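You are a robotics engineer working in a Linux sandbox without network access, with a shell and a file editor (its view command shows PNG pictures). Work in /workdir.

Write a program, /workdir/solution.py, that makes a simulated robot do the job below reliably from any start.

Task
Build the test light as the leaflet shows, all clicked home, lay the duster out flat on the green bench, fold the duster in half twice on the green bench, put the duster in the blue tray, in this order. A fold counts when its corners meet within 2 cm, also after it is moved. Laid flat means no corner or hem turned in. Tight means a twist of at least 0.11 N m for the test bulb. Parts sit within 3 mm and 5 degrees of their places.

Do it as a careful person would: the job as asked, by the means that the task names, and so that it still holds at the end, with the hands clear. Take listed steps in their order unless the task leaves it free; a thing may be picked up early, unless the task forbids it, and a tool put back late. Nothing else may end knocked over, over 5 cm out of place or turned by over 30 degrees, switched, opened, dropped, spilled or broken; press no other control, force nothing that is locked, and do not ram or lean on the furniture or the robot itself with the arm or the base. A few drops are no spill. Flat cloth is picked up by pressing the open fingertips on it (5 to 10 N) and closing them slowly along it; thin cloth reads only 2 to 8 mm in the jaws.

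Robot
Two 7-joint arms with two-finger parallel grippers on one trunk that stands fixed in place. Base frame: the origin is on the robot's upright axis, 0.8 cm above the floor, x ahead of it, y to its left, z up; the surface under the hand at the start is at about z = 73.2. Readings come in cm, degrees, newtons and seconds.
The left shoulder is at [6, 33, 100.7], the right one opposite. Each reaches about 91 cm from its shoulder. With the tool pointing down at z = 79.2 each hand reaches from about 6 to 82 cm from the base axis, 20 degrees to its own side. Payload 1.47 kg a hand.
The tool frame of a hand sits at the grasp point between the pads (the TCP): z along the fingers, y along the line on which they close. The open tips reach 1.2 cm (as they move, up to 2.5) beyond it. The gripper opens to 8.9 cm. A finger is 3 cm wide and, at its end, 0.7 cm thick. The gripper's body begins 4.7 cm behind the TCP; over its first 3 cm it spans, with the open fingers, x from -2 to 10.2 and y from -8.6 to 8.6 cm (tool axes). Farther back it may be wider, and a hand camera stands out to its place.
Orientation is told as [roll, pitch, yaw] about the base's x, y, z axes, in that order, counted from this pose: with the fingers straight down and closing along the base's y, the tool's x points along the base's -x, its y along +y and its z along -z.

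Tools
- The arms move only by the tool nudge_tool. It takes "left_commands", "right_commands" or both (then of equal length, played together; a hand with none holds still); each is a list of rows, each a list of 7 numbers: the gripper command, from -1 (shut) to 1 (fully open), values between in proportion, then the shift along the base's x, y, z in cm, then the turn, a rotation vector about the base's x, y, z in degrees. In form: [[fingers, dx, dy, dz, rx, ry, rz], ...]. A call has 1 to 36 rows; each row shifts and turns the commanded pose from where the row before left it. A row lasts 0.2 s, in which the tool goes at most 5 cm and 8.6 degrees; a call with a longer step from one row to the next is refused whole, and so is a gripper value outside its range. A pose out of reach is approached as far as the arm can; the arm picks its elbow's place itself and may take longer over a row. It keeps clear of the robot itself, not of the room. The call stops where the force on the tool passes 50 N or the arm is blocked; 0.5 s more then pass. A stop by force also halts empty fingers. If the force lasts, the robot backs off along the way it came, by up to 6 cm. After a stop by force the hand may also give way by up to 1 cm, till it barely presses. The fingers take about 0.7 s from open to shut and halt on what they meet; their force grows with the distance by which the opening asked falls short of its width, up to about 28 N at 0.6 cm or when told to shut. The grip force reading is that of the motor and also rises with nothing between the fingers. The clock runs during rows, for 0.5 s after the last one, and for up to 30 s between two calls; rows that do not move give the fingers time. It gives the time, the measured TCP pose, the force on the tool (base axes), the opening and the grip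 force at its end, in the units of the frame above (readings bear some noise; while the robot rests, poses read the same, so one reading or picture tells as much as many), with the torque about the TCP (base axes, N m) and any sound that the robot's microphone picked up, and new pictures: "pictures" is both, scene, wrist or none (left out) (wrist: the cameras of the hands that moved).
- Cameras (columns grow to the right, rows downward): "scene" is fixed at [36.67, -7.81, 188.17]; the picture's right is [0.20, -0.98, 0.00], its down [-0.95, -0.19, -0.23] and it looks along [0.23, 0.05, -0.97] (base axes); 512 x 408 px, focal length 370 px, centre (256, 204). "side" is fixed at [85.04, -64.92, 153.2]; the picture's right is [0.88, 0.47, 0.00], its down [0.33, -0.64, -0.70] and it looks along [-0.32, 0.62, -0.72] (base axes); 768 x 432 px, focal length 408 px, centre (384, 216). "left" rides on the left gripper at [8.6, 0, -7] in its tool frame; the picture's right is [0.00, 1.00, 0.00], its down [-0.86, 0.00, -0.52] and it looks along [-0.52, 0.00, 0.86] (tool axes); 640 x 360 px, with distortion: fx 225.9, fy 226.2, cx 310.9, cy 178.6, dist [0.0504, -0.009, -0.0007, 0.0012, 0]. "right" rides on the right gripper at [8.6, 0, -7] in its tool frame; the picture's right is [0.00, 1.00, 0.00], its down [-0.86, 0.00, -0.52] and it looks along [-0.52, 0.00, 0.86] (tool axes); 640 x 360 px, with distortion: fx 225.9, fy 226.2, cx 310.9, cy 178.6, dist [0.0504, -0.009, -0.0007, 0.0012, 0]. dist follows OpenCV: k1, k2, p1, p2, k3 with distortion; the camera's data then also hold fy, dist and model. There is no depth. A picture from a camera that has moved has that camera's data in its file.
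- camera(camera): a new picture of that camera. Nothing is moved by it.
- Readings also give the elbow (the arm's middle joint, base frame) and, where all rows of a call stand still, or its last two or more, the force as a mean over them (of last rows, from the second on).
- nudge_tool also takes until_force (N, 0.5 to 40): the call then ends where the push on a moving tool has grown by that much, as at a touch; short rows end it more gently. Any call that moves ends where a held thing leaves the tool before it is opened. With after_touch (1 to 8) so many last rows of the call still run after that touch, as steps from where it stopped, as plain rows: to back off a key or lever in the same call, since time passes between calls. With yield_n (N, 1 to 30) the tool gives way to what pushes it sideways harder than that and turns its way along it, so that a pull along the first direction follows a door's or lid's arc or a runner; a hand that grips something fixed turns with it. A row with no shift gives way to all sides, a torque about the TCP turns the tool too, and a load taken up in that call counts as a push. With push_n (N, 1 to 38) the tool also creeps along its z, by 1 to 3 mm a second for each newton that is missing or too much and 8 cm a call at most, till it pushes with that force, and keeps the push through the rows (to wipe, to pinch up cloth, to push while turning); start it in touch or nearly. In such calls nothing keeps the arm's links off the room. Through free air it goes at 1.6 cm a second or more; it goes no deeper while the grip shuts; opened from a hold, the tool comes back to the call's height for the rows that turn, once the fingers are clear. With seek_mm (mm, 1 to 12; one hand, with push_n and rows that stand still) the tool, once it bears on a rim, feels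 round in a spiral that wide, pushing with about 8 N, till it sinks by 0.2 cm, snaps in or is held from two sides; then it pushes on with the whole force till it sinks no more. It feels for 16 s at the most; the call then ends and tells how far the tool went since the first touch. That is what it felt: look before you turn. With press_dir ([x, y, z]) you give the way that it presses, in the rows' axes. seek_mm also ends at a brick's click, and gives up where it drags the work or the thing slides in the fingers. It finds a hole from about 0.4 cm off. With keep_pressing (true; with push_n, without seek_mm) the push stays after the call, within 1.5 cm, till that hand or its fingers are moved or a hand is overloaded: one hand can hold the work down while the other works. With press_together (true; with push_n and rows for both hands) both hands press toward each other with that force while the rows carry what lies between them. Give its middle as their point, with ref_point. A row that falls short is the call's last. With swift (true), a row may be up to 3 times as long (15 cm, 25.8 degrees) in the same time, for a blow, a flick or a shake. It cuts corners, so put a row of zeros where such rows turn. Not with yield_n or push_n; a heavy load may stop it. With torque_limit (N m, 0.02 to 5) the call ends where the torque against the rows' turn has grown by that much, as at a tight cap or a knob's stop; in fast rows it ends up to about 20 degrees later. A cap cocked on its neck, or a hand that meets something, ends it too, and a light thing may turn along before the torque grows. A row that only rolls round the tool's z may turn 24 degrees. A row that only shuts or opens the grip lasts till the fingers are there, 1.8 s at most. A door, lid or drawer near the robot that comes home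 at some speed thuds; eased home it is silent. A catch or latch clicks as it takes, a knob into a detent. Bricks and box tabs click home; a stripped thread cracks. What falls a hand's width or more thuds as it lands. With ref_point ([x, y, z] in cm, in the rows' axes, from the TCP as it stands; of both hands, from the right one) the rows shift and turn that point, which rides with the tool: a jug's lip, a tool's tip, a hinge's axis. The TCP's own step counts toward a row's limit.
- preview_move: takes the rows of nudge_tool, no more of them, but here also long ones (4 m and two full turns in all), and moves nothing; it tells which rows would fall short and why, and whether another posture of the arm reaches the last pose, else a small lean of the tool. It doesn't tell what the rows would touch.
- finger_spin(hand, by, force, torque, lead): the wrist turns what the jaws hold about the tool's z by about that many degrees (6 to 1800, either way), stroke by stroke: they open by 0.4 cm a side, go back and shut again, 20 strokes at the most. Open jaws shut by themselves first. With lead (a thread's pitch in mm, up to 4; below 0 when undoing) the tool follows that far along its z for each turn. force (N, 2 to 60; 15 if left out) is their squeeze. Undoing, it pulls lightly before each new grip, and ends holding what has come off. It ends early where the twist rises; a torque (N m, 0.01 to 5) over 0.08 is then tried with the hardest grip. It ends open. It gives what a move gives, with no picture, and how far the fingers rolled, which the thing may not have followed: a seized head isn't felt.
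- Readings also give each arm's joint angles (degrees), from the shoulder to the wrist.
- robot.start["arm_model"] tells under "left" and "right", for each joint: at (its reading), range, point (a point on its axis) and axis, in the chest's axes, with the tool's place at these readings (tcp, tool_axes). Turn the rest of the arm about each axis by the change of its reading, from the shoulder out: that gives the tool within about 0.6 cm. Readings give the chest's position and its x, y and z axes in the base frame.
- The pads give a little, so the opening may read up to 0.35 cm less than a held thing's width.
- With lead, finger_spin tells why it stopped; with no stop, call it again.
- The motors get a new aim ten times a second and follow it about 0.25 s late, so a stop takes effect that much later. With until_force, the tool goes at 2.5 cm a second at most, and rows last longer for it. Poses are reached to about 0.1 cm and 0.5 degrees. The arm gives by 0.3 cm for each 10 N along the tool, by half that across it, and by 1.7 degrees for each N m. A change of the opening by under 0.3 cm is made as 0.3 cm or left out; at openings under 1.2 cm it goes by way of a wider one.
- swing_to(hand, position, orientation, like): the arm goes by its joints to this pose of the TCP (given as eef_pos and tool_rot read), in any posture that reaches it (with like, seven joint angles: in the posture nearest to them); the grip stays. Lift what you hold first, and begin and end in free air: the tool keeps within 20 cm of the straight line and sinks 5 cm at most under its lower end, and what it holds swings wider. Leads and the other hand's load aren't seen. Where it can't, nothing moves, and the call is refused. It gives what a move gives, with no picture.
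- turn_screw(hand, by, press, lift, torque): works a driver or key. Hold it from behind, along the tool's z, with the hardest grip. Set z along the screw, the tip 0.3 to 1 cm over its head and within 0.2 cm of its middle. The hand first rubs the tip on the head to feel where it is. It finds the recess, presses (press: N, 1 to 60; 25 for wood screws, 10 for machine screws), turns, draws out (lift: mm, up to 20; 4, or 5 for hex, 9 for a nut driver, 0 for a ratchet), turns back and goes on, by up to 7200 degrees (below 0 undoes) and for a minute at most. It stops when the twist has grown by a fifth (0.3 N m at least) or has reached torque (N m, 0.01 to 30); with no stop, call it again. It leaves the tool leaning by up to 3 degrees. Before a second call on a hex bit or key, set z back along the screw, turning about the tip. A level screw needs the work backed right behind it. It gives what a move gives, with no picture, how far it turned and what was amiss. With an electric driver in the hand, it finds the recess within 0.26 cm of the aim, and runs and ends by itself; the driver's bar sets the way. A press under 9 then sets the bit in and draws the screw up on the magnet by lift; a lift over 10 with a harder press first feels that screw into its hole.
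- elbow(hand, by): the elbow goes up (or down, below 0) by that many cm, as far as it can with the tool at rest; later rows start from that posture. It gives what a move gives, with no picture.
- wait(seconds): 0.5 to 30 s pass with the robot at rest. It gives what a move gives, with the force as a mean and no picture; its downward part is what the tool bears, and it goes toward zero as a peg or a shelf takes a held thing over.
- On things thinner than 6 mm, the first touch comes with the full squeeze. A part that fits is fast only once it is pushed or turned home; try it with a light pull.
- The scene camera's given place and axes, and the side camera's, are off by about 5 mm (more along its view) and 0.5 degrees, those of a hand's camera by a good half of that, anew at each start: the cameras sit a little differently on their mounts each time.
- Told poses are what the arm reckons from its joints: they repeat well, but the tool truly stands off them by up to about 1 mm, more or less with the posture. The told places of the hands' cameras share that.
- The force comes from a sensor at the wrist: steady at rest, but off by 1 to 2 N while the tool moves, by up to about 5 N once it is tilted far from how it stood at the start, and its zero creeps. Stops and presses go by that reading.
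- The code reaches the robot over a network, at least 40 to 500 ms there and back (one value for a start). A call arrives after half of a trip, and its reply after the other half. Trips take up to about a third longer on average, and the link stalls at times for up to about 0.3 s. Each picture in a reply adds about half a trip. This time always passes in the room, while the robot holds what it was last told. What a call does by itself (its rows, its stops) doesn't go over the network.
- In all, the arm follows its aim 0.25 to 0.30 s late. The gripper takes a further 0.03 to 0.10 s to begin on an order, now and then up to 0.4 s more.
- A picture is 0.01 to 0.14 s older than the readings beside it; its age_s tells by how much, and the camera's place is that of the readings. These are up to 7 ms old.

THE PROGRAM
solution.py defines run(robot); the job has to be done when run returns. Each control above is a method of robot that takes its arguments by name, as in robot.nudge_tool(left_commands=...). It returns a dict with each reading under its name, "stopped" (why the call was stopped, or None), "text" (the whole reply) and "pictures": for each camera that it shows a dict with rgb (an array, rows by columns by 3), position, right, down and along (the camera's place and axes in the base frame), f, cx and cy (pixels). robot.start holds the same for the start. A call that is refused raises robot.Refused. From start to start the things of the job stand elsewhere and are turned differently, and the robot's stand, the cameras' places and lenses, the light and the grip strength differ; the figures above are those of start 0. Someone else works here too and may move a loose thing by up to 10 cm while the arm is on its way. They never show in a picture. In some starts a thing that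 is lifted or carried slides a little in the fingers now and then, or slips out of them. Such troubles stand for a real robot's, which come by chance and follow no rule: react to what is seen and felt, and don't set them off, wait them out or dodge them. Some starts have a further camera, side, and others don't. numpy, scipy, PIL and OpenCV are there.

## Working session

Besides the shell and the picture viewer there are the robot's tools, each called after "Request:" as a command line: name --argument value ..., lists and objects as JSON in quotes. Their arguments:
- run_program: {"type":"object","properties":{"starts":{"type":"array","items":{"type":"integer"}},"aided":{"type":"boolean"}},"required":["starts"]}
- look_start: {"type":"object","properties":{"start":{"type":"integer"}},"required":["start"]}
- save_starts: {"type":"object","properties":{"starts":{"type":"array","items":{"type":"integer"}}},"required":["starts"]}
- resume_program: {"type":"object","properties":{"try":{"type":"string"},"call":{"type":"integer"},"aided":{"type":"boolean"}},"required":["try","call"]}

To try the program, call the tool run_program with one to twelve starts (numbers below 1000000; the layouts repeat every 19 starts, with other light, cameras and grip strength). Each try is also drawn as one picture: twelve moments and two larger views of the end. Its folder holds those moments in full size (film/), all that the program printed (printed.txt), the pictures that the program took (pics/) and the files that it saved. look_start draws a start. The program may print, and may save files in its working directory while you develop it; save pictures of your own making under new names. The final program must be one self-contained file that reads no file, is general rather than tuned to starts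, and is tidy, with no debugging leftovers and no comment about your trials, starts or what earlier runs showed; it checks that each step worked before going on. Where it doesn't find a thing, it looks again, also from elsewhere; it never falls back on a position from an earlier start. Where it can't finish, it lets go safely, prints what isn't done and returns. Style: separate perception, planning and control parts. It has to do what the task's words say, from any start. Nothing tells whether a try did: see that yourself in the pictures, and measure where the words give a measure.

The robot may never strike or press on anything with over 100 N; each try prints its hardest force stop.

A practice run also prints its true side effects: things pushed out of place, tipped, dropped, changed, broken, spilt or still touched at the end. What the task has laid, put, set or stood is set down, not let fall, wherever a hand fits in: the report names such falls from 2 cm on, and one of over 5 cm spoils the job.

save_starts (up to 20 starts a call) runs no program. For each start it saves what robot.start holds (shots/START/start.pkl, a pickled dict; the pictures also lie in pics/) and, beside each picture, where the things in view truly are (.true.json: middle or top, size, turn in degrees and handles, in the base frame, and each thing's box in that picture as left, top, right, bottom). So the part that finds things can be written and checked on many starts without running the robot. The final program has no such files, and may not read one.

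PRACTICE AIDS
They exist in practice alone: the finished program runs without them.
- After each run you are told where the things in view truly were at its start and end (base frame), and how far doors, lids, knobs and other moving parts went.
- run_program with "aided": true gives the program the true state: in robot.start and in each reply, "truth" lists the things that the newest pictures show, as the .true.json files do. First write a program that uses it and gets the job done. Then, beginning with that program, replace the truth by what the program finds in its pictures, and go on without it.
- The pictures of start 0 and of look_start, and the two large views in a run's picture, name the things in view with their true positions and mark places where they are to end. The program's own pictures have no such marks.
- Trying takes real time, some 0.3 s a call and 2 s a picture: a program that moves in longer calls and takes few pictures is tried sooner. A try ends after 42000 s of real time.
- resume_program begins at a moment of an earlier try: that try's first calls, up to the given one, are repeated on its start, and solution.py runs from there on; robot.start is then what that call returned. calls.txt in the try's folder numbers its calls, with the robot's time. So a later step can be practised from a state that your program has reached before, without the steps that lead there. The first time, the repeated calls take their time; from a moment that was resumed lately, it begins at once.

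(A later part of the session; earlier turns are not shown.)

```bash
cd /workdir && cat src/45_space.py src/50_grasp.py
```

```text
class Space:
    """The obstacles on the bench and the wall beside it, and ways for a hand among them."""

    def __init__(self, points, wall):
        self.points, self.wall = points.astype(np.float32), wall
        self.tree = cKDTree(points)

    def clearance(self, poses, opening, load=None):
        """Distance of the gripper and its load (points in the tool frame) from the obstacles, up to 3 cm."""
        boxes = gripper_boxes(opening).astype(np.float32)
        middles, halves = boxes.mean(1)[:, None], np.diff(boxes, axis=1) / 2
        bulk = np.concatenate([box(*corners) * [1, side, 1] for corners in boxes[2:] for side in (1, -1)])
        gaps = []
        for pose in poses:
            outline = apply(pose, bulk)
            gap = min(3.0, 3 * outline[:, 2].min(), self.wall - 1 - outline[:, 1].max())
            local = (self.points - pose[:3, 3].astype(np.float32)) @ pose[:3, :3].astype(np.float32)
            local[:, 1] = np.abs(local[:, 1])
            local = local[(local[:, 2] < 5.5) & (local[:, 1] < 11.5) & (np.abs(local[:, 0] - 3) < 12)]
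            beyond = np.abs(local - middles) - halves
            gap = (length(np.maximum(beyond, 0)) + np.minimum(beyond.max(-1), 0)).min(initial=gap)
            if load is not None:
                carried = apply(pose, load)
                gap = min(gap, carried[:, 2].min(), self.tree.query(carried, distance_upper_bound=3)[0].min())
            gaps.append(gap)
        return np.array(gaps)

    def elbow_room(self, hand, joints):
        """How far the arm's middle joints keep from the wall."""
        return self.wall - apply(inverse(hand.frame), hand.arm.chain(joints)[1][:, 2:6])[..., 1].max(1)

    def strain(self, hand, poses):
        """A cost for holding each pose: it grows near the arm's limits and is infinite beyond them."""
        joints, reached = hand.arm.solve(hand.frame @ np.asarray(poses))
        spare = np.minimum(joints - hand.arm.low, hand.arm.high - joints)
        spare[:, 3] = np.minimum(joints[:, 3] - 33, 172 - joints[:, 3])
        cost = np.sum(np.maximum(30 - spare, 0) ** 2, 1) / 300
        return np.where(reached & (spare[:, 3] > 6) & (self.elbow_room(hand, joints) > 12.5), cost, np.inf)

    def best(self, hand, options, costs, opening, margin, roomy=1.0, lowest=np.inf):
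        """Index and cost of the cheapest option (a list of poses) that the hand reaches clear of everything."""
        options, costs = np.asarray(options), np.asarray(costs, float)
        order, choice = np.argsort(costs), None
        for first in range(0, len(order), 40):
            batch = order[first:first + 40]
            batch = batch[costs[batch] < lowest]
            if not len(batch):
                break
            strains = self.strain(hand, options[batch].reshape(-1, 4, 4)).reshape(len(batch), -1).max(1)
            for index, cost in zip(batch, costs[batch] + strains):
                if cost < lowest:
                    gap = self.clearance(options[index], opening).min()
                    cost += 3 * max(roomy - gap, 0)
                    if gap >= margin and cost < lowest:
                        choice, lowest = index, cost
        return choice, lowest

    def passable(self, hand, postures, opening, margin, load=None):
        """Whether the hand keeps clear of the obstacles, and the elbow of the wall, in all the postures."""
        if postures is None:
            return False
        room, poses = self.elbow_room(hand, postures), inverse(hand.frame) @ hand.arm.chain(postures)[0]
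        return room.min() > min(12, room[0] - 0.3) and self.clearance(poses, opening, load).min() >= margin

    def ways_up(self, hand, pose, joints, opening, load):
        """Poses in free air that the hand gets to from `pose` in a straight line, each with its usual posture."""
        margin = min(1.0, self.clearance([pose], opening, load)[0] - 0.25)
        inward, ways = at_height(-heading(hand.outward(pose[:3, 3])), 0), []
        for rise in [0] + [level - pose[2, 3] for level in (9, 12, 15, 19, 23, 28) if level > pose[2, 3] + 1]:
            for slant in (0, 0.3, -0.3, 0.8):
                top = shifted(pose, rise * (UP + slant * inward))
                postures = hand.arm.follow(joints, hand.frame @ np.array(hand.way(pose, top, 1.5)))
                if self.passable(hand, postures, opening, margin, load):
                    ways.append((rise, top, postures[-1]))
                    break
        return [way for way in ways if self.clearance([way[1]], opening, load)[0] > 2]

    def route(self, hand, goal, opening, load=None):
        """The two poses of the lowest clear way to the goal: up to the first, a swing to the second, and down."""
        ups = self.ways_up(hand, hand.aim, hand.read("joint angles"), hand.opening, load)
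        downs = self.ways_up(hand, goal, hand.arm.solve(hand.frame @ goal[None])[0][0], opening, load)
        for up, down in sorted(itertools.product(ups, downs), key=lambda pair: pair[0][0] + pair[1][0]):
            count = int(np.abs(up[2] - down[2]).max() / 7 + length(up[1][:3, 3] - down[1][:3, 3]) / 3) + 2
            if self.passable(hand, np.linspace(up[2], down[2], count), hand.opening, 2, load):
                return up[1], down[1], down[2]
        raise Mishap("there is no clear way for the hand")

    def parking(self, hand):
        """A pose in which the hand is out of the other one's way."""
        poses = np.array([pose_of(at_height(hand.shoulder[:2] + heading(angle) * reach, 25), attitude(angle))
                          for angle in range(-45, 46, 5) for reach in (38, 45)])
        costs = np.abs(poses[:, 1, 3] - (50 if hand.side == "left" else -42)) / 5 + np.maximum(poses[:, 0, 3] + 12, 0) / 8
        choice, _ = self.best(hand, poses[:, None], costs, FULL_OPENING, 2.5)
        if choice is None:
            raise Mishap("there is no room to park the hand")
        return poses[choice]

    def hides(self, eyes, target):
        """Whether an obstacle stands between each eye and the target."""
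        lines = target + unit(eyes - target)[:, None] * np.arange(1.5, 14, 0.5)[:, None]
        return self.tree.query(lines, distance_upper_bound=1)[0].min(1) < 0.9

    def viewpoint(self, hand, points, distance, direction=UP, roll=None):
        """A tool pose from which the camera sees the points, from about that distance and direction."""
        target = np.mean(points, 0)
        outward, camera = hand.outward(target), hand.camera_model()
        unhidden = cv2.erode(camera.unhidden, np.ones((15, 15), np.uint8))
        sights = unit([(x, y, 1) for x in (0, -0.4, 0.4) for y in (-0.2, -0.42, 0.03)]) @ hand.mount[:3, :3].T
        present = wrap(azimuth_and_lean(hand.aim)[0] - outward)
        poses, costs = [], []
        for azimuth in range(-140, 141, 20):
            side, away = heading(outward + azimuth), heading(outward)
            turning = abs(azimuth - present) / 150 if roll is None else abs(azimuth - roll) / 25
            for lean, sight, far in itertools.product((0 * side, 18 * side, 35 * side, -15 * side, 20 * away, 38 * away),
                                                      sights, (1, 1.25)):
                rotation = attitude(outward + azimuth, lean)
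                ray = rotation @ sight
                poses.append(pose_of(target - ray * distance * far - rotation @ hand.mount[:3, 3], rotation))
                costs.append(turning + length(lean) / 70 + 12 * length(ray + unit(direction)) ** 2 + 5 * (far - 1)
                             + abs(sight[1]))
        poses, costs = np.array(poses), np.array(costs)
        seen = camera.sample(unhidden, (np.asarray(points) - poses[:, None, :3, 3]) @ poses[:, :3, :3]).mean(1)
        costs += 3 * self.hides((poses @ hand.mount)[:, :3, 3], target) + 40 * (1 - seen)
        costs[poses[:, 2, 3] < 6] = np.inf
        choice, _ = self.best(hand, poses[:, None], costs, FULL_OPENING, 1.5)
        if choice is None:
            raise Mishap("the hand's camera can't be brought there")
        return poses[choice]


@dataclass
class Transfer:
    """How one hand takes a part and sets it down elsewhere."""

    start: np.ndarray
    goal: np.ndarray
    grip: np.ndarray  # The tool's pose in the part's frame.
    width: float
    opening: float
    into_seat: bool


def closing_lines(part, pose):
    """The nearly level directions in which the jaws can close on the part, each with its width."""
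    axes = pose[:3, :3].T
    if not part.is_round:
        lines = list(zip(axes, part.size))
    elif abs(axes[2, 2]) > 0.85:
        lines = [(unit(np.cross(axes[2], at_height(heading(angle), 0))), part.size[0]) for angle in range(0, 180, 15)]
    else:
        across = unit(np.cross(axes[2], UP))
        lines = [(across, part.size[0]), (axes[2], part.size[2])]
        if part is BULB:
            lines = [(turn(axes[2] * roll) @ across, part.size[0]) for roll in (0, 18, -18, 30, -30)]
    return [(side * line, width) for line, width in lines for side in (1, -1) if abs(line[2]) < 0.52]


class TransferPlanner:
    """Plans the next step that brings a part nearer to its seat."""

    PITCHES = (0, 8, -8, 16, -16, 24, -24, 33, -33, 45, 52, 57, 61)

    def __init__(self, scene, hand, part):
        self.scene, self.hand, self.part, self.pose = scene, hand, part, scene.poses[part]
        self.space = scene.space(without=[part])

    def plan(self, next_hand):
        """Straight into the seat if that can be done; else stood up, laid down or just moved to a free spot."""
        tilt, axis = tilt_of(self.pose), self.pose[:3, 2]
        if tilt < 40 or self.part is BULB:
            transfer = self.search(lambda line: [axis], None)
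            if transfer:
                return transfer
        spots = self.free_spots(next_hand)
        stances = [lambda line: [UP]]
        if tilt > 130:
            stances.insert(0, lambda line: [np.cross(line, axis), np.cross(axis, line)])
        elif self.part is not BULB:
            stances.insert(0, lambda line: [axis])
        return next(filter(None, (self.search(stance, spots) for stance in stances)), None)

    def free_spots(self, next_hand):
        """A few roomy places on the bench, within easy reach of the hand that is to go on from there."""
        places = grid((self.scene.low[0] + 5, -14), (19, 32), 1.5).reshape(-1, 2)
        places = places[support(places) == 0]
        footprints = cKDTree(self.space.points[:, :2])
        behind = places - heading(next_hand.outward(places)) * np.array([6, 12])[:, None, None]
        costs = (length(places - self.pose[:2, 3]) / 30 - np.minimum(footprints.query(places)[0], 7)
                 - np.minimum(footprints.query(behind)[0].min(0), 7) / 2)
        for hand in (self.hand, next_hand):
            costs += np.maximum(np.abs(length(places - hand.shoulder[:2]) - 54) - 10, 0) / 3
        spots = []
        for place in places[np.argsort(costs)]:
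            if len(spots) < 5 and footprints.query(place)[0] > 3.5 and all(length(place - spot) > 6 for spot in spots):
                spots.append(place)
        return [(spot, self.righting_costs(next_hand, spot)) for spot in spots]

    def righting_costs(self, hand, spot):
        """How hard it is to stand up a part that lies on the spot, for each direction in which its foot may point."""
        yaws = range(0, 360, 15)
        picks = np.array([tips_at(at_height(spot, 1.5), attitude(yaw, heading(yaw) * 57)) for yaw in yaws])
        costs = np.maximum(*(self.space.strain(hand, raised(picks, dz)) for dz in (0, 4)))
        gaps = self.space.clearance(picks, self.part.size[0] + 1.8)
        costs += np.where(gaps > 0.5, 2 * np.maximum(2 - gaps, 0), np.inf)
        return dict(zip(yaws, costs + 3 * np.isinf(np.roll(costs, 1) + np.roll(costs, -1))))

    def pad_pose(self, rotation, width, upward, floor, offset=0.0, lift=0.0):
        """The tool pose that grips the part with the pads clear of its support, both now and when `upward` is up.

        Also tells how far inside the pads' edges the part's grip point lies.
        """
        corners, line = apply(self.pose, self.part.corners), rotation[:, 1]
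        point = apply(self.pose, UP * self.part.grip_height)
        point += line * ((self.part.middle(self.pose) - point) @ line)
        tips = point + rotation @ [offset, 0, 1.3 - lift]
        for direction, height in ((UP, 0.15 + lift), (upward, floor)):
            lowest = tips @ direction - np.abs(direction @ rotation[:, :2]) @ [PAD_HALF_WIDTH, width / 2 + 1.4]
            tips += direction * max((corners @ direction).min() + height - lowest, 0)
        across, _, along = (tips - point) @ rotation
        return tips_at(tips, rotation, width), min(along, PAD_HALF_WIDTH - abs(across))

    def clear_pick(self, rotation, width, upward, floor):
        """The best pose, opening and cost of a grip in this attitude, or None if no such grip is clear."""
        best = None
        for lift, offset, slack in itertools.product((0, 0.35, 0.7), (0, 0.6, -0.6, 1.1, -1.1, 1.42, -1.42), (1.8, 0.9)):
            pick, depth = self.pad_pose(rotation, width, upward, floor, offset, lift)
            cost = 2 * max(0.9 - depth, 0) + 1.5 * abs(offset) + lift + 1.8 - slack
            if depth > 0 and (best is None or cost < best[2]):
                gap = self.space.clearance([raised(pick, dz) for dz in (0, 1.5, 3.5)], width + slack).min()
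                cost += 4 * max(0.8 - gap, 0)
                if gap > 0.15 and (best is None or cost < best[2]):
                    best = pick, width + slack, cost
        return best

    def goals(self, righting, spots):
        """Poses in which the part may be set down after that turn, each with a cost."""
        part, rotation = self.part, righting @ self.pose[:3, :3]
        if spots is None:
            first = bearing(part.seat[:3, 0]) - bearing(rotation[:, 0])
            return [(pose_of(part.seat[:3, 3], turn(UP * (first + yaw)) @ rotation), 0)
                    for yaw in range(0, 360, 15 if part.is_round else 180)]
        goals, lies = [], abs(rotation[2, 2]) < 0.5
        for rank, (spot, yaws) in enumerate(spots):
            for yaw, cost in yaws.items():
                turned = turn(UP * (yaw - bearing(-rotation[:, 2]))) @ rotation
                place = at_height(spot - turned[:2, 2] * part.size[2] / 2, -(part.corners @ turned[2]).min())
                goals.append((pose_of(place, turned), 0.5 * rank + (cost if lies else 0)))
        return goals

    def search(self, stance, spots):
        """The best transfer to one of the spots, or into the seat if there are none.

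        `stance` gives, for a closing line, the directions that may point up afterwards.
        """
        floor = self.part.seat_floor if spots is None else min(0.15, self.part.grip_height - 1.5)
        attitudes = []
        for (line, width), pitch in itertools.product(closing_lines(self.part, self.pose), self.PITCHES):
            fingers = turn(line * pitch) @ unit(line * line[2] - UP)
            for upward in stance(line):
                lean = np.degrees(np.arccos(np.clip(-fingers @ upward, -1, 1)))
                if abs(line @ upward) < 0.52 and lean < (26 if spots is None and self.part is not BULB else 62):
                    rotation = np.column_stack([np.cross(line, fingers), line, fingers])
                    attitudes.append(((rotation, width, upward, floor), (abs(pitch) + lean) / (12 if spots is None else 30) + 3 * abs(line[2])))
        if not attitudes:
            return None
        picks = np.array([self.pad_pose(*grip)[0] for grip, _ in attitudes])
        efforts = np.maximum(*(self.space.strain(self.hand, raised(picks, dz)) for dz in (0, 4)))
        efforts += [cost for _, cost in attitudes]
        room = self.space if spots is not None else self.scene.space([self.part, HOLDER, RING][:1 + 2 * (self.part in KIT[:3])], False)
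        best, lowest = None, np.inf
        for index in np.argsort(efforts):
            grip = attitudes[index][0]
            found = efforts[index] + 0.5 < lowest and self.clear_pick(*grip)
            if not found:
                continue
            pick, opening, cost = found
            goals = self.goals(Rotation.align_vectors([UP], [grip[2]])[0].as_matrix(), spots)
            places = np.array([goal @ inverse(self.pose) @ pick for goal, _ in goals]).reshape(-1, 4, 4)
            costs = [efforts[index] + cost + extra for _, extra in goals]
            options = np.stack([places, raised(places, 2), raised(places, 4)], 1)
            choice, cost = room.best(self.hand, options, costs, grip[1] + 0.9, 0.2, 0.8, lowest)
            if choice is not None:
                best = Transfer(self.pose, goals[choice][0], inverse(self.pose) @ pick, grip[1], opening, spots is None)
                lowest = cost
        return best


def plan_drag(scene, hand, part):
    """From where to where the closed fingertips can drag a hemmed-in part by its top, or None."""
    space, pose = scene.space(without=[part]), scene.poses[part]
    points = apply(pose, part.skin)
    top = points[points[:, 2] > points[:, 2].max() - 0.1].mean(0)
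    options, costs = [], []
    for angle, offset, flip in itertools.product(range(0, 360, 15), (0, 1.2), (0, 180)):
        way = at_height(heading(angle), 0)
        gaps = [space.tree.query(points + way * far)[0].min() for far in (0, 0.4, 1, 2)]
        if gaps == sorted(gaps):
            press = tips_at(top + way * offset, attitude(angle + flip))
            options.append([press, shifted(press, way * (1.8 - offset)), raised(press, 3)])
            costs.append(offset + 3 * (2 + gaps[0] - gaps[-1]))
    choice, _ = space.best(hand, options, costs, 0, 0.15, 0.5)
    return None if choice is None else options[choice][:2]


def plan_press(space, hand, point, opening):
    """A pose with the fingertips on the point, upright or leaning sideways so that their edge stays level."""
    poses, costs = [], []
    for azimuth, lean in itertools.product(range(0, 360, 15), (0, 8, -8, 16, -16)):
        side = heading(azimuth + 90)
        edge = at_height(side * 0.5 * np.sign(lean), np.radians(abs(lean)) * (0.7 + opening / 2))
        poses.append(tips_at(point + edge, attitude(azimuth, side * lean), opening))
        costs.append(abs(lean) / 5)
    poses = np.array(poses)
    choice, _ = space.best(hand, np.stack([poses, raised(poses, 2)], 1), costs, opening, 0.4)
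    if choice is None:
        raise Mishap("the hand can't get at the part to press it")
    return poses[choice]


def plan_stroke(space, hand, globe):
    """The attitudes of the longest clockwise turn that the hand can make round the bulb's globe, 8 degrees apart."""
    outward = hand.outward(globe)
    for lean in (0, 8, 16, 24):
        rotations = turn(np.arange(136, -137, -8)[:, None] * UP) @ attitude(outward, heading(outward) * lean)
        poses = globe_grip(globe, rotations)
        free = np.isfinite(space.strain(hand, raised(poses, 1))) & (space.clearance(raised(poses, -1), 6.5) > 0.5)
        runs, count = ndimage.label(free)
        longest = runs == np.argmax(np.bincount(runs)[1:]) + 1 if count else free
        if longest.sum() > 14:
            return rotations[longest]
    raise Mishap("the hand has no room to turn the bulb")


def globe_grip(globe, rotation):
    return tips_at(globe + 1.4 * rotation[..., 2], rotation, 2 * GLOBE_RADIUS)
```

```bash
cd /workdir && cat src/60_hand.py src/70_cell.py
```

```text
# ======================================================================================
# Control
# ======================================================================================


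class Link:
    """The connection to the robot; it keeps the newest readings and the sounds heard."""

    def __init__(self, robot):
        self.robot, self.reading, self.sounds = robot, robot.start, []

    def call(self, name, **arguments):
        try:
            reply = getattr(self.robot, name)(**arguments)
        except self.robot.Refused as refusal:
            raise Mishap(f"{name} was refused: {refusal}") from None
        if "left_eef_pos" in reply:
            self.reading = reply
        heard = " ".join(line for line in reply["text"].splitlines() if line.startswith("heard"))
        self.sounds += re.findall("snap|click|pop|thud|crack", heard)
        return reply


class Hand:
    """Moves one hand and takes pictures with its camera, all in the work frame."""

    def __init__(self, link, side):
        self.link, self.side = link, side
        self.arm = Arm(link.robot.start, side)
        self.frame = np.eye(4)
        self.asked = FULL_OPENING
        self.told_mount = inverse(self.pose) @ View.told_pose(link.robot.start["pictures"][side])
        self.mount = self.told_mount
        self.commanded, self.is_calibrated = None, False
        self.force_zero = self.torque_zero = np.zeros(3)

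    def read(self, name):
        return np.array(self.link.reading[f"{self.side}_{name}"])

    @property
    def pose(self):
        rotation = Rotation.from_euler("xyz", self.read("tool_rot"), degrees=True).as_matrix() @ TOOL_DOWN
        return inverse(self.frame) @ pose_of(self.read("eef_pos"), rotation)

    @property
    def aim(self):
        """The pose that the next row starts from."""
        if self.commanded is not None and length(self.commanded[:3, 3] - self.read("eef_pos")) < 0.25:
            return inverse(self.frame) @ self.commanded
        return self.pose

    @property
    def opening(self):
        return float(self.read("gripper_width"))

    @property
    def shoulder(self):
        return apply(inverse(self.frame), self.arm.shoulder)

    def outward(self, point):
        return bearing(np.asarray(point)[..., :2] - self.shoulder[:2])

    def way(self, start, end, step, least=1):
        """Poses from start to end, turning the wrist the way round that keeps it off its stops."""
        ends = []
        for pose in (start, end):
            (azimuth, lean), middle = azimuth_and_lean(pose), self.outward(pose[:3, 3])
            ends.append(np.r_[pose[:3, 3], middle + wrap(azimuth - middle), lean])
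        change = ends[1] - ends[0]
        count = int(np.ceil(max(least, length(change[:3]) / step, (abs(change[3]) + length(change[4:])) / 8.4)))
        return [pose_of(s[:3], attitude(s[3], s[4:])) for s in np.linspace(*ends, count + 1)[1:]]

    def path(self, start, stations, step):
        poses = [start]
        for station in stations:
            if len(poses) == 1 or not np.allclose(station, poses[-1]):
                poses += self.way(poses[-1], station, step)
        return poses

    def row(self, start, end, opening=None):
        """One row of a move, in the robot's axes."""
        if opening is not None:
            self.asked = opening
        shift = self.frame[:3, :3] @ (end[:3, 3] - start[:3, 3])
        twist = self.frame[:3, :3] @ turn_vector(end[:3, :3] @ start[:3, :3].T)
        return [float(v) for v in (np.clip(2 * self.asked / FULL_OPENING - 1, -1, 1), *shift, *twist)]

    def play(self, rows, **options):
        for first in range(0, len(rows), 36):
            reply = self.link.call("nudge_tool", **{f"{self.side}_commands": rows[first:first + 36]}, **options)
            if reply["stopped"] or "push_n" in options:
                self.commanded = None
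            if reply["stopped"]:
                break
        return reply

    def move(self, *stations, opening=None, step=4.5, **options):
        """Sets the opening, then moves straight through the stations. An unasked stop is a mishap."""
        poses = [self.aim] * (opening not in (None, self.asked)) + self.path(self.aim, stations, step)
        self.commanded = self.frame @ poses[-1]
        reply = self.play([self.row(a, b, opening) for a, b in zip(poses, poses[1:])], **options)
        if reply["stopped"] and not ("until_force" in options and "asked" in reply["stopped"]):
            raise Mishap(reply["stopped"])
        return reply

    def fingers(self, *openings, **options):
        """Drives the fingers through the openings, a row each, with the hand at rest."""
        return self.play([self.row(np.eye(4), np.eye(4), opening) for opening in openings], **options)

    def nudge(self, shift=(0, 0, 0), twist=(0, 0, 0), count=1, **options):
        """Shifts and turns the commanded pose by so much in all, in `count` rows."""
        step = pose_of(np.divide(shift, count), turn(np.divide(twist, count)))
        if self.commanded is not None:
            before = inverse(self.frame) @ self.commanded
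            self.commanded = self.frame @ pose_of(before[:3, 3] + shift, turn(twist) @ before[:3, :3])
        return self.play([self.row(np.eye(4), step)] * count, **options)

    def swing(self, pose, posture):
        """Goes to the pose by the joints."""
        target, self.commanded = self.frame @ pose, None
        angles = Rotation.from_matrix(target[:3, :3] @ TOOL_DOWN).as_euler("xyz", degrees=True)
        reply = self.link.call("swing_to", hand=self.side, position=target[:3, 3].tolist(),
                               orientation=angles.tolist(), like=posture.tolist())
        if reply["stopped"]:
            raise Mishap(reply["stopped"])
        self.commanded = target

    def travel(self, space, goal, opening=None, load=None):
        """Goes to the goal by a way that is clear of the obstacles, and arrives with that opening."""
        up, down, posture = space.route(self, goal, opening or self.opening, load)
        if not np.allclose(up, self.aim):
            self.move(up, step=3)
        self.swing(down, posture)
        if not np.allclose(down, goal) or opening not in (None, self.asked):
            self.move(goal, opening=opening, step=2.5)

    def rest(self):
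        """Lets the arm settle in free air, and takes the force felt there as zero."""
        self.link.call("wait", seconds=0.5)
        self.force_zero, self.torque_zero = self.read("wrist_force"), self.read("ft_torque")

    @property
    def force(self):
        return (self.read("wrist_force") - self.force_zero) @ self.frame[:3, :3]

    @property
    def twist(self):
        """The torque that resists a clockwise turn."""
        return (self.read("ft_torque") - self.torque_zero)[2]

    def touch(self, pose, force=3.0, step=0.2):
        """Goes slowly toward the pose until something is touched, and tells how far above it the hand stopped."""
        self.move(pose, step=step, until_force=force)
        return self.pose[2, 3] - pose[2, 3]

    def bear(self, force, until=lambda: False):
        """Pushes straight down with that force, in steps that allow for the arm's give."""
        for _ in range(12):
            felt = self.force
            if until() or abs(force - felt[2]) < 2 and length(felt[:2]) < 2.5:
                return
            arm = self.pose[:3, 3] - self.shoulder
            give = (length(arm[:2]) * UP - arm[2] * unit(arm * [1, 1, 0])) * length(arm[:2]) / ARM_STIFFNESS
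            change = np.clip(force - felt[2], -18, 9)
            self.nudge(at_height(felt / 30, 0) - give * change, count=3)

    def camera_model(self):
        """The hand's camera in the tool frame, with the fingers open."""
        return View(self.link.robot.start["pictures"][self.side], self.mount, np.eye(4), FULL_OPENING)

    def view(self):
        picture = self.link.call("camera", camera=self.side)["pictures"][self.side]
        tool = inverse(self.frame) @ View.told_pose(picture) @ inverse(self.told_mount)
        return View(picture, tool @ self.mount, tool, self.opening)


class Workcell:
    """Both hands at the bench, with what they have seen of it. One hand works while the other is parked."""

    def __init__(self, link):
        self.link = link
        self.left, self.right = self.hands = Hand(link, "left"), Hand(link, "right")
        self.scene, self.parked = None, []

    def other(self, hand):
        return self.right if hand is self.left else self.left

    def find_bench(self):
        """Finds the board roughly, which sets the work frame, and parks both hands."""
        for shift in ((0, 0, 0), (-6, 0, 4), (14, 0, 0)):
            for hand in self.hands if any(shift) else ():
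                hand.move(shifted(hand.aim, shift))
            picture = self.link.call("camera", camera="scene")["pictures"]["scene"]
            views = [hand.view() for hand in self.hands] + [View(picture, View.told_pose(picture))]
            frame, share = find_board(views, (15, -65), (100, 65), USUAL_BENCH_HEIGHT + np.arange(-3, 4), range(-45, 46, 3), 0.5)
            if share > 0.45:
                break
        else:
            raise Failure("the test light's board is nowhere to be seen")
        for hand, view in zip(self.hands, views):
            hand.frame, view.tool = frame, inverse(frame) @ view.tool
        for view in views:
            view.pose = inverse(frame) @ view.pose
        self.scene = Scene(views)
        for hand in (self.right, self.left):
            self.park(hand)

    def park(self, hand):
        if hand not in self.parked:
            space = self.scene.space()
            hand.travel(space, space.parking(hand))
            self.parked.append(hand)

    def use(self, hand):
        """Gets the other hand out of the way and this one ready."""
        self.park(self.other(hand))
        self.parked = [self.other(hand)]
        for attempt in range(3):
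            if not hand.is_calibrated:
                try:
                    self.calibrate(hand, attempt)
                except Mishap as mishap:
                    print(f"Finding the board with the {hand.side} hand: {mishap}")
        if not hand.is_calibrated:
            raise Failure("the board can't be measured")
        return hand

    def look(self, hand, points, distance, direction=UP, roll=None):
        """A view of the points through the hand's camera."""
        space = self.scene.space()
        hand.travel(space, space.viewpoint(hand, points, distance, direction, roll), FULL_OPENING)
        hand.rest()
        return hand.view()

    def calibrate(self, hand, attempt):
        """Measures the board's place for this hand, and its camera's mount, from two far and five near views."""
        top, outward = BOARD[1::2], hand.outward((0, 0)) + 50 * attempt
        views = [self.look(hand, top * [2, 1.5, 1], 29, roll=-40 + 30 * attempt)]
        board, share = find_board(views, (-22, -28), (22, 28), [0], range(-8, 9), 0.25)
        if share < 0.35:
            raise Mishap("the board isn't where it seemed to be")
        hand.frame, views[0].tool = hand.frame @ board, inverse(board) @ views[0].tool
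        for distance, roll, side, slant in ((28, 40, 180, 0.35), (17, 110, 90, 0.5), (17, 55, 180, 0.5), (17, 0, 0, 0),
                                            (17, -55, -90, 0.5), (17, -110, 180, 0.5)):
            views.append(self.look(hand, top, distance, at_height(heading(outward + side) * slant, 1), roll))
        board, hand.mount = calibrate(views, hand.told_mount)
        hand.frame, hand.is_calibrated = hand.frame @ board, True

    def survey(self, hand, wide=False):
        """Looks the bench over for the loose parts and the clutter."""
        xs, ys = ((-13, 3, 18), (-26, -4, 18, 38)) if wide else ((-11, 12), (-9, 15))
        patches = [slab(20, 30, 0, 1) + (x, y, 0) for row, x in enumerate(xs) for y in ys[::1 - 2 * (row % 2)]]
        views = []
        for patch in patches:
            try:
                views.append(self.look(hand, patch, 27))
            except Mishap as mishap:
                print(f"Looking the bench over: {mishap}")
        if not views:
            raise Mishap("the bench can't be looked over")
        self.scene.update(views, (-30, ys[0] - 17), (xs[-1] + 12, ys[-1] + 17))
```

```bash
cd /workdir && cat src/75_build.py dev/hooks.py dev/trace.py dev/a1.py
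```

```text
class Builder:
    """Fits the parts of the test light, one after another."""

    def __init__(self, cell):
        self.cell, self.scene, self.sounds = cell, cell.scene, cell.link.sounds
        reaches = [length(hand.shoulder[:2] - HOLDER.seat[:2, 3]) for hand in cell.hands]
        self.main = cell.left if reaches[0] < reaches[1] and reaches[1] > 64 else cell.right
        self.hand = self.main

    def fit(self, part):
        for _ in range(14):
            try:
                self.locate(part)
                if self.is_in_seat(part):
                    self.hand = self.cell.use(self.main)
                    self.secure(part)
                    self.scene.fitted.append(part)
                    return
                self.advance(part)
            except Mishap as mishap:
                print(f"{part.name}: {mishap}; looking again")
                self.back_off()
        raise Failure(f"the {part.name} can't be fitted")

    def back_off(self):
        hand = self.hand
        if hand.asked == 0:
            hand.fingers(*[hand.opening + 0.9] * 2)
        if hand.pose[2, 3] < 13:
            hand.nudge(UP * 2.5, count=3)

    def locate(self, part):
        """Looks closely where the part should be and, if it isn't there, ever more widely."""
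        searches = ((None, False), (self.hand, False), (self.hand, True), (self.cell.other(self.hand), True))
        for hand, wide in searches:
            if hand:
                self.hand = self.cell.use(hand)
                self.cell.survey(hand, wide)
            if part in self.scene.poses and self.inspect(part):
                return
        raise Failure(f"the {part.name} is nowhere to be seen")

    def inspect(self, part):
        """Takes close views until it is clear how the part lies. False if it isn't there."""
        pose, views = self.scene.poses[part], []
        on_board = support(part.middle(pose)) > 0
        for side in (None, 0, 180, 90, -90):
            middle = part.middle(pose)
            toward = self.hand.outward(middle) + (180 if side == 0 else 240)
            if abs(pose[2, 2]) < 0.7:
                toward = bearing(pose[:3, 2])
            direction = UP if side is None else at_height(heading(toward + side), 1)
            around = slab(*[part.size.max() + 1] * 2, -1, 1) + middle
            views.append(self.cell.look(self.hand, around, 12.5 + part.size.max() * 0.7, direction))
            finder = self.scene.finder(part, views)
            if on_board and len(views) == 1:
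                continue
            resting, margin = finder.fit(middle)
            if len(views) > 1 and (on_board or finder.quality(resting) < 0.75):
                free = max((finder.refine(finder.refine(guess), resting=False) for guess in (pose, resting)), key=finder.overlap)
                if finder.overlap(free) > 1.05 * finder.overlap(resting):
                    resting, margin = free, 1
            pose = resting
            if finder.quality(pose) < 0.4:
                return False
            if len(views) > 1 and margin > 0.025 and finder.quality(pose) > 0.7:
                break
        self.scene.poses[part] = pose
        return finder.quality(pose) > 0.55

    def is_in_seat(self, part):
        pose = self.scene.poses[part]
        offset = pose[:3, 3] - part.seat[:3, 3]
        if part is BULB:
            return length(offset[:2]) < 1 and offset[2] < 1.2 and tilt_of(pose) < 25
        return length(part.middle(pose)[:2] - part.seat[:2, 3]) < 0.3 and offset[2] < 0.5 and tilt_of(pose) < 10

    def advance(self, part):
        """Brings the part one step nearer to its seat, with whichever hand can."""
        for hand in (self.hand, self.cell.other(self.hand)):
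            transfer = TransferPlanner(self.scene, hand, part).plan(self.main)
            drag = None if transfer else plan_drag(self.scene, hand, part)
            if transfer or drag:
                break
        else:
            del self.scene.poses[part]
            raise Mishap("there is no way to take it")
        if hand is not self.hand:
            self.hand = self.cell.use(hand)
        elif transfer:
            self.carry(part, transfer)
        else:
            self.drag(part, *drag)

    def drag(self, part, start, end):
        hand = self.hand
        hand.travel(self.scene.space(), raised(start, 3), 0)
        hand.rest()
        hand.touch(raised(start, -0.3))
        hand.bear(4)
        hand.nudge((end - start)[:3, 3], count=8)
        hand.move(raised(hand.pose, 3), step=1)
        self.scene.poses[part] = shifted(self.scene.poses[part], (end - start)[:3, 3] / 2)

    def carry(self, part, transfer):
        """Takes the part and sets it down. If it won't go into its seat, it is put back."""
        hand, space = self.hand, self.scene.space(without=[part])
        start = self.take(part, transfer)
        load = apply(inverse(transfer.grip), part.skin[::4])
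        for goal, into_seat in ((transfer.goal, transfer.into_seat), (start, False)):
            place, depth = goal @ transfer.grip, part.seat_depth * into_seat
            hand.travel(space, raised(place, depth + 1.5), load=load)
            hand.rest()
            self.check_grip(transfer)
            if self.set_down(part, place, into_seat):
                self.check_grip(transfer)
                hand.fingers(hand.opening + 0.4, *[transfer.width + 0.9] * 2)
                self.scene.poses[part] = goal
                hand.move(raised(hand.pose, 3.5), step=1.5)
                return
            hand.move(raised(hand.pose, 3), step=1.5)
        raise Mishap("it can't be set down")

    def take(self, part, transfer):
        """Grips the part after a last look at it, lifts it, and tells from which pose."""
        hand, pick = self.hand, transfer.start @ transfer.grip
        hand.travel(self.scene.space(), raised(pick, 3.5), transfer.opening)
        hand.rest()
        finder = self.scene.finder(part, [hand.view()])
        pose = finder.refine(transfer.start, stride=0.2)
        if finder.quality(pose) < 0.35 or length((pose @ transfer.grip - pick)[:3, 3]) > 0.5:
            raise Mishap("it has moved")
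        if hand.touch(pick, force=5, step=0.5) > 0.3:
            raise Mishap("the fingers met something")
        hand.fingers(transfer.width + 0.4, 0, 0)
        self.check_grip(transfer)
        hand.move(raised(pick, 3.5), step=1.5)
        return transfer.start

    def check_grip(self, transfer):
        if not 0.72 * transfer.width < self.hand.opening < transfer.width + 0.35:
            raise Mishap("it isn't in the fingers")

    def set_down(self, part, place, into_seat):
        """Lowers the held part until it bears, and tells whether it got to its place."""
        hand = self.hand
        height = hand.touch(raised(place, -1), force=2.5) - 1
        if not into_seat:
            return height < 1.2
        for spiral in (4, 8):
            if height > 0.36 + 0.4 * (part.seat_depth > 1):
                hand.fingers(0, 0, 0, push_n=10, seek_mm=spiral, press_dir=[0, 0, -1])
                before, height = height, hand.pose[2, 3] - place[2, 3]
                if before - height > 0.5 * part.seat_depth:
                    return True
        return height < 0.36 + 0.4 * (part.seat_depth > 1)

    def secure(self, part):
        """Clicks or screws home a part that stands in its seat."""
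        if part is BULB:
            self.screw_in()
        elif part is not RING:
            self.press_home(part, part.seat)
        self.scene.poses[part] = TIGHT_BULB if part is BULB else part.seat

    def feel_top(self, part, home):
        """Sets the fingertips on the part's top, and tells how far that stands above its home."""
        hand, opening = self.hand, 1.4 * (part is HOLDER)
        space = self.scene.space(without=[part], board=False)
        press = plan_press(space, hand, apply(home, UP * part.size[2]), opening)
        hand.travel(self.scene.space(), raised(press, 2), opening)
        hand.rest()
        return hand.touch(raised(press, -0.6)) - 0.6

    def press_home(self, part, home):
        hand, heard = self.hand, len(self.sounds)
        proud = self.feel_top(part, home)
        if not -0.45 < proud < 0.55:
            raise Mishap("it doesn't stand in its seat")
        height = hand.pose[2, 3]

        def clicked():
            return self.sounds[heard:][-1:] in (["snap"], ["click"])

        hand.bear(42, until=clicked)
        hand.bear(3)
        proud -= height - hand.pose[2, 3]
        hand.move(raised(hand.pose, 2.5), step=1.5)
        if not clicked() and proud > 0.1:
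            raise Mishap("it didn't click home")

    def screw_in(self):
        hand = self.hand
        globe = apply(BULB.seat, UP * GLOBE_HEIGHT)
        globe[2] = min(globe[2], apply(self.scene.poses[BULB], UP * GLOBE_HEIGHT)[2] + 0.1)
        stroke = plan_stroke(self.scene.space(without=[BULB]), hand, globe)
        self.centre_bulb(globe, stroke)
        for _ in range(1500 // (8 * len(stroke)) + 1):
            self.grip_bulb(globe, stroke[0], 16)
            height, angle = hand.pose[2, 3], 8 * (len(stroke) - 1)
            stopped = hand.nudge(-UP * BULB_PITCH * angle / 360, -UP * angle, len(stroke) - 1, torque_limit=0.08)["stopped"]
            self.release_bulb()
            globe[2] = max(globe[2] - height + hand.pose[2, 3], TIGHT_BULB[2, 3] + GLOBE_HEIGHT)
            if stopped and self.wring(globe, stroke[4], 21, 4) > 0.1:
                break
        else:
            raise Mishap("it doesn't get tight")
        self.scene.poses[BULB] = TIGHT_BULB
        if [sound for sound in self.sounds if sound in ("snap", "pop")][-1:] == ["pop"]:
            self.latch_holder(globe, stroke[len(stroke) // 2])
        if self.wring(globe, stroke[len(stroke) // 2], 3, 1) < 0.2:
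            raise Mishap("it turns without getting tight")
        hand.move(raised(hand.pose, 2), step=1.5)
        if self.feel_top(BULB, TIGHT_BULB) > 0.28:
            raise Mishap("it is tight before it is home")
        hand.move(raised(hand.pose, 2), step=1.5)

    def centre_bulb(self, globe, stroke):
        """Rights a bulb that leans in the holder by turning the loosely closed fingers round it."""
        hand, ends = self.hand, globe_grip(globe + 0.2 * UP, stroke[[-1, 0]])
        hand.travel(self.scene.space(), ends[0], 8)
        hand.fingers(7, 6, 5.4, 4.9, 4.9)
        hand.nudge(twist=UP * 8 * (len(stroke) - 1), count=len(stroke) - 1)

    def grip_bulb(self, globe, rotation, push):
        hand = self.hand
        hand.move(globe_grip(globe, rotation))
        hand.rest()
        hand.fingers(4.8, 0, 0)
        if abs(hand.opening - 2 * GLOBE_RADIUS) > 0.5:
            raise Mishap("it isn't in the fingers")
        hand.bear(push)

    def release_bulb(self):
        self.hand.bear(0)
        self.hand.fingers(6, 6)

    def wring(self, globe, rotation, push, step):
        """Turns the bulb on in small steps until it resists firmly, and tells the twist that it took."""
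        self.grip_bulb(globe, rotation, push)
        twists = []
        while len(twists) < 12 and max(twists, default=0) < 0.22:
            self.hand.nudge(twist=-UP * step)
            twists.append(self.hand.twist)
        self.release_bulb()
        return twists[-1] if twists[-1] >= 0.22 else np.median(twists[-5:])

    def latch_holder(self, globe, rotation):
        """Turning the bulb may spring the holder's catch. It clicks again once it is eased up and pressed down."""
        hand = self.hand
        self.grip_bulb(globe, rotation, 0)
        hand.nudge(UP * 0.28, count=2)
        hand.fingers(6, 6)
        hand.move(raised(hand.pose, 2), step=1.5)
        self.press_home(BULB, TIGHT_BULB)
        hand.travel(self.scene.space(), globe_grip(globe, rotation), 6.5)



# ---------------- dev hooks ----------------
import os,time,json,glob,pickle
np.set_printoptions(precision=2,suppress=True,linewidth=190)
_T0=time.time(); _LOG=open('log.txt','w') if 'runs' in os.getcwd() else None
def log(*a): print('%4.0f'%(time.time()-_T0),*a,file=_LOG,flush=True)
def start_id(): return int(os.getcwd().split('start')[-1].split('_')[0])
def shot_truth(i):
    T={}
    for f in glob.glob(f'/workdir/shots/{i}/pics/*.true.json'):
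        for t in json.load(open(f))['things']:
            if t['name']=='blue tray' and 'top' not in t: continue
            T[t['name']]=t
    return T
def true_frame(T):
    b=T['green bench']; return pose_of(b['top'],turn(UP*(b['yaw']+90)))@pose_of([-12.5,18.5,0])
TRUTH={}; _N=[0]
_call=Link.call
def _logged(self,name,**kw):
    _N[0]+=1
    try: r=_call(self,name,**kw)
    except Mishap as e: log('   #',_N[0],e); raise
    for t in r.get('truth') or []:
        if t['name']=='blue tray' and 'top' not in t: continue
        TRUTH[t['name']]=t
    if r.get('stopped') and 'asked' not in r['stopped'] and 'seek_mm' not in kw: log('   #',_N[0],name,'STOPPED',r['stopped'])
    return r
Link.call=_logged
_V=[0]
def keep(v,tag,**extra):
    os.makedirs('v',exist_ok=True)
    d=dict(png=cv2.imencode('.png',v.rgb[...,::-1])[1],f=v.focal[0],fy=v.focal[1],cx=v.centre[0],cy=v.centre[1],dist=v.distortion,pose=v.pose,tool=v.tool,opening=v.opening,truth=dict(TRUTH),call=_N[0],**extra)
    pickle.dump(d,open('v/%03d_%s.pkl'%(_V[0],tag),'wb')); _V[0]+=1
def loadv(f):
    d=pickle.load(open(f,'rb')); d['rgb']=cv2.imdecode(d['png'],1)[...,::-1]; v=View(d,d['pose'],d['tool'],d['opening']); v.d=d; return v
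def extra(r): return ' | '.join(l.split('; the commanded')[0] for l in r['text'].split('\n') if not l.startswith(('left_','right_','chest','clock','right joints','left joints','stops so far')))
def fix_start(robot):
    """resume support"""
    d=pickle.load(open(f'/workdir/shots/{start_id()%19}/start.pkl','rb'))
    if 'arm_model' not in robot.start or robot.start.get('clock',1)>0:
        r=robot.wait(seconds=1); r['arm_model']=d['arm_model']
        r['pictures']={c:robot.camera(camera=c)['pictures'][c] for c in('left','right','scene')}
        robot.start=r
def rig(robot):
    fix_start(robot)
    L=Link(robot); T=shot_truth(start_id()); F=true_frame(T); TRUTH.update(T)
    l,r=Hand(L,'left'),Hand(L,'right'); l.frame=r.frame=F
    for h in (l,r): h.asked=0 if h.read('grasp_force')>8 else h.opening
    for t in robot.start.get('truth') or []:
        if t['name']!='blue tray': TRUTH[t['name']]=t
    return L,l,r,F
def tipp(p,R,w): return pose_of(np.array(p,float)-R[:,2]*tip_reach(w),R)
def heard(r): return ' '.join(l for l in r['text'].split('\n') if l.startswith('heard'))
TN={HOLDER:'bulb holder',RING:'skirt ring',BULB:'test bulb',SWITCH:'switch module',FUSE:'fuse bridge',PROBE:'probe terminal',NEON:'pilot neon'}
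import traceback
def after(cls,name,fn):
    f=getattr(cls,name)
    def g(self,*a,**k):
        x=f(self,*a,**k)
        try: fn(self,x,*a,**k)
        except Exception as e: log('traceerr',name,repr(e))
        return x
    setattr(cls,name,g)
def tr(p,h):
    t=TRUTH.get(TN[p])
    return '' if t is None else 'true %s t%d'%(apply(inverse(h.frame),t['centre']),t['tilt'])
def ps(p,P): return '%s t%.0f y%.0f'%(p.middle(P),tilt_of(P),bearing(-P[:3,2]) if abs(P[2,2])<.9 else bearing(P[:3,0]))
TAG=['init']
_print=print
def print(*a,**k):
    _print(*a,**k)
    if 'file' not in k: log('PRINT #%d'%_N[0],*a)
after(Hand,'view',lambda h,v:keep(v,TAG[0],frame=h.frame,side=h.side))
after(Link,'call',lambda L,r,*a,**k:heard(r) and log('   #%d'%_N[0],heard(r)))
after(Workcell,'calibrate',lambda c,x,h,a:log('cal #%d'%_N[0],h.side,(inverse(true_frame(shot_truth(start_id()%19)))@h.frame)[:3,3],(inverse(h.told_mount)@h.mount)[:3,3]))
after(Workcell,'survey',lambda c,x,h,w=False:log('survey #%d v%d'%(_N[0],_V[0]),w,[(p.name[-4:],*p.middle(P)[:2].round().astype(int).tolist()) for p,P in c.scene.poses.items() if p not in c.scene.fitted]))
after(Builder,'inspect',lambda b,x,p:log('inspect #%d v%d'%(_N[0],_V[0]),p.name[-6:],x,ps(p,b.scene.poses[p]),tr(p,b.hand)))
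after(TransferPlanner,'plan',lambda s,t,h:log(' plan',s.hand.side,t and '%.0f>%.0f w%.1f o%.1f grip%s to %s'%(180-tilt_of(t.start@t.grip),180-tilt_of(t.goal@t.grip),t.width,t.opening,t.grip[:3,3],t.goal[:2,3].round(1))))
after(Builder,'take',lambda b,x,p,t:log(' took #%d'%_N[0],b.hand.opening))
_sd=Builder.set_down
def sd(b,p,place,seat):
    TAG[0]='held'; b.hand.view(); TAG[0]=p.name[-4:]; log(' over #%d v%d'%(_N[0],_V[0]),(b.hand.pose-place)[:3,3],tr(p,b.hand)); n=_N[0]; x=_sd(b,p,place,seat); log(' set',x,_N[0]-n,(b.hand.pose-place)[:3,3],b.hand.force); return x
Builder.set_down=sd
after(Builder,'feel_top',lambda b,x,p,h:log(' feel #%d %.2f'%(_N[0],x)))
after(Builder,'wring',lambda b,x,*a:log(' wring #%d %.2f'%(_N[0],x)))
after(Hand,'bear',lambda h,x,f,**k:f>10 and log('  bear #%d'%_N[0],f,h.force,h.pose[:3,3]))
def save_state(c,name):
    pickle.dump(dict(hands=[(h.frame,h.mount,h.told_mount,h.is_calibrated,h.asked) for h in c.hands],parked=[h.side for h in c.parked],low=c.scene.low,high=c.scene.high,clutter=c.scene.clutter,poses={KIT.index(p):P for p,P in c.scene.poses.items()},fitted=[KIT.index(p) for p in c.scene.fitted],sounds=c.link.sounds,call=_N[0]),open(name+'.state','wb')); log('STATE',name,'#%d'%_N[0],'t%.0f'%c.link.reading['clock'])
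def load_state(robot,path):
    fix_start(robot); c=Workcell(Link(robot)); d=pickle.load(open(path,'rb'))
    for h,x in zip(c.hands,d['hands']): h.frame,h.mount,h.told_mount,h.is_calibrated,h.asked=x
    c.parked=[h for h in c.hands if h.side in d['parked']]; S=c.scene=Scene.__new__(Scene); S.low,S.high,S.clutter=d['low'],d['high'],d['clutter']; S.poses={KIT[i]:P for i,P in d['poses'].items()}; S.fitted=[KIT[i] for i in d['fitted']]; c.link.sounds+=d['sounds']; return c
after(Builder,'fit',lambda b,x,p:save_state(b.cell,p.name.split()[-1]))
RESUME=None
def run(robot):
    try:
        if RESUME: c=load_state(robot,'/workdir/runs/'+RESUME+'.state')
        else: c=Workcell(Link(robot)); c.find_bench()
        b=Builder(c); c.use(b.main)
        for p in KIT:
            TAG[0]=p.name[-4:]
            if p not in c.scene.fitted: b.fit(p)
    except Exception as e: log('EXC',traceback.format_exc()[-900:])
```

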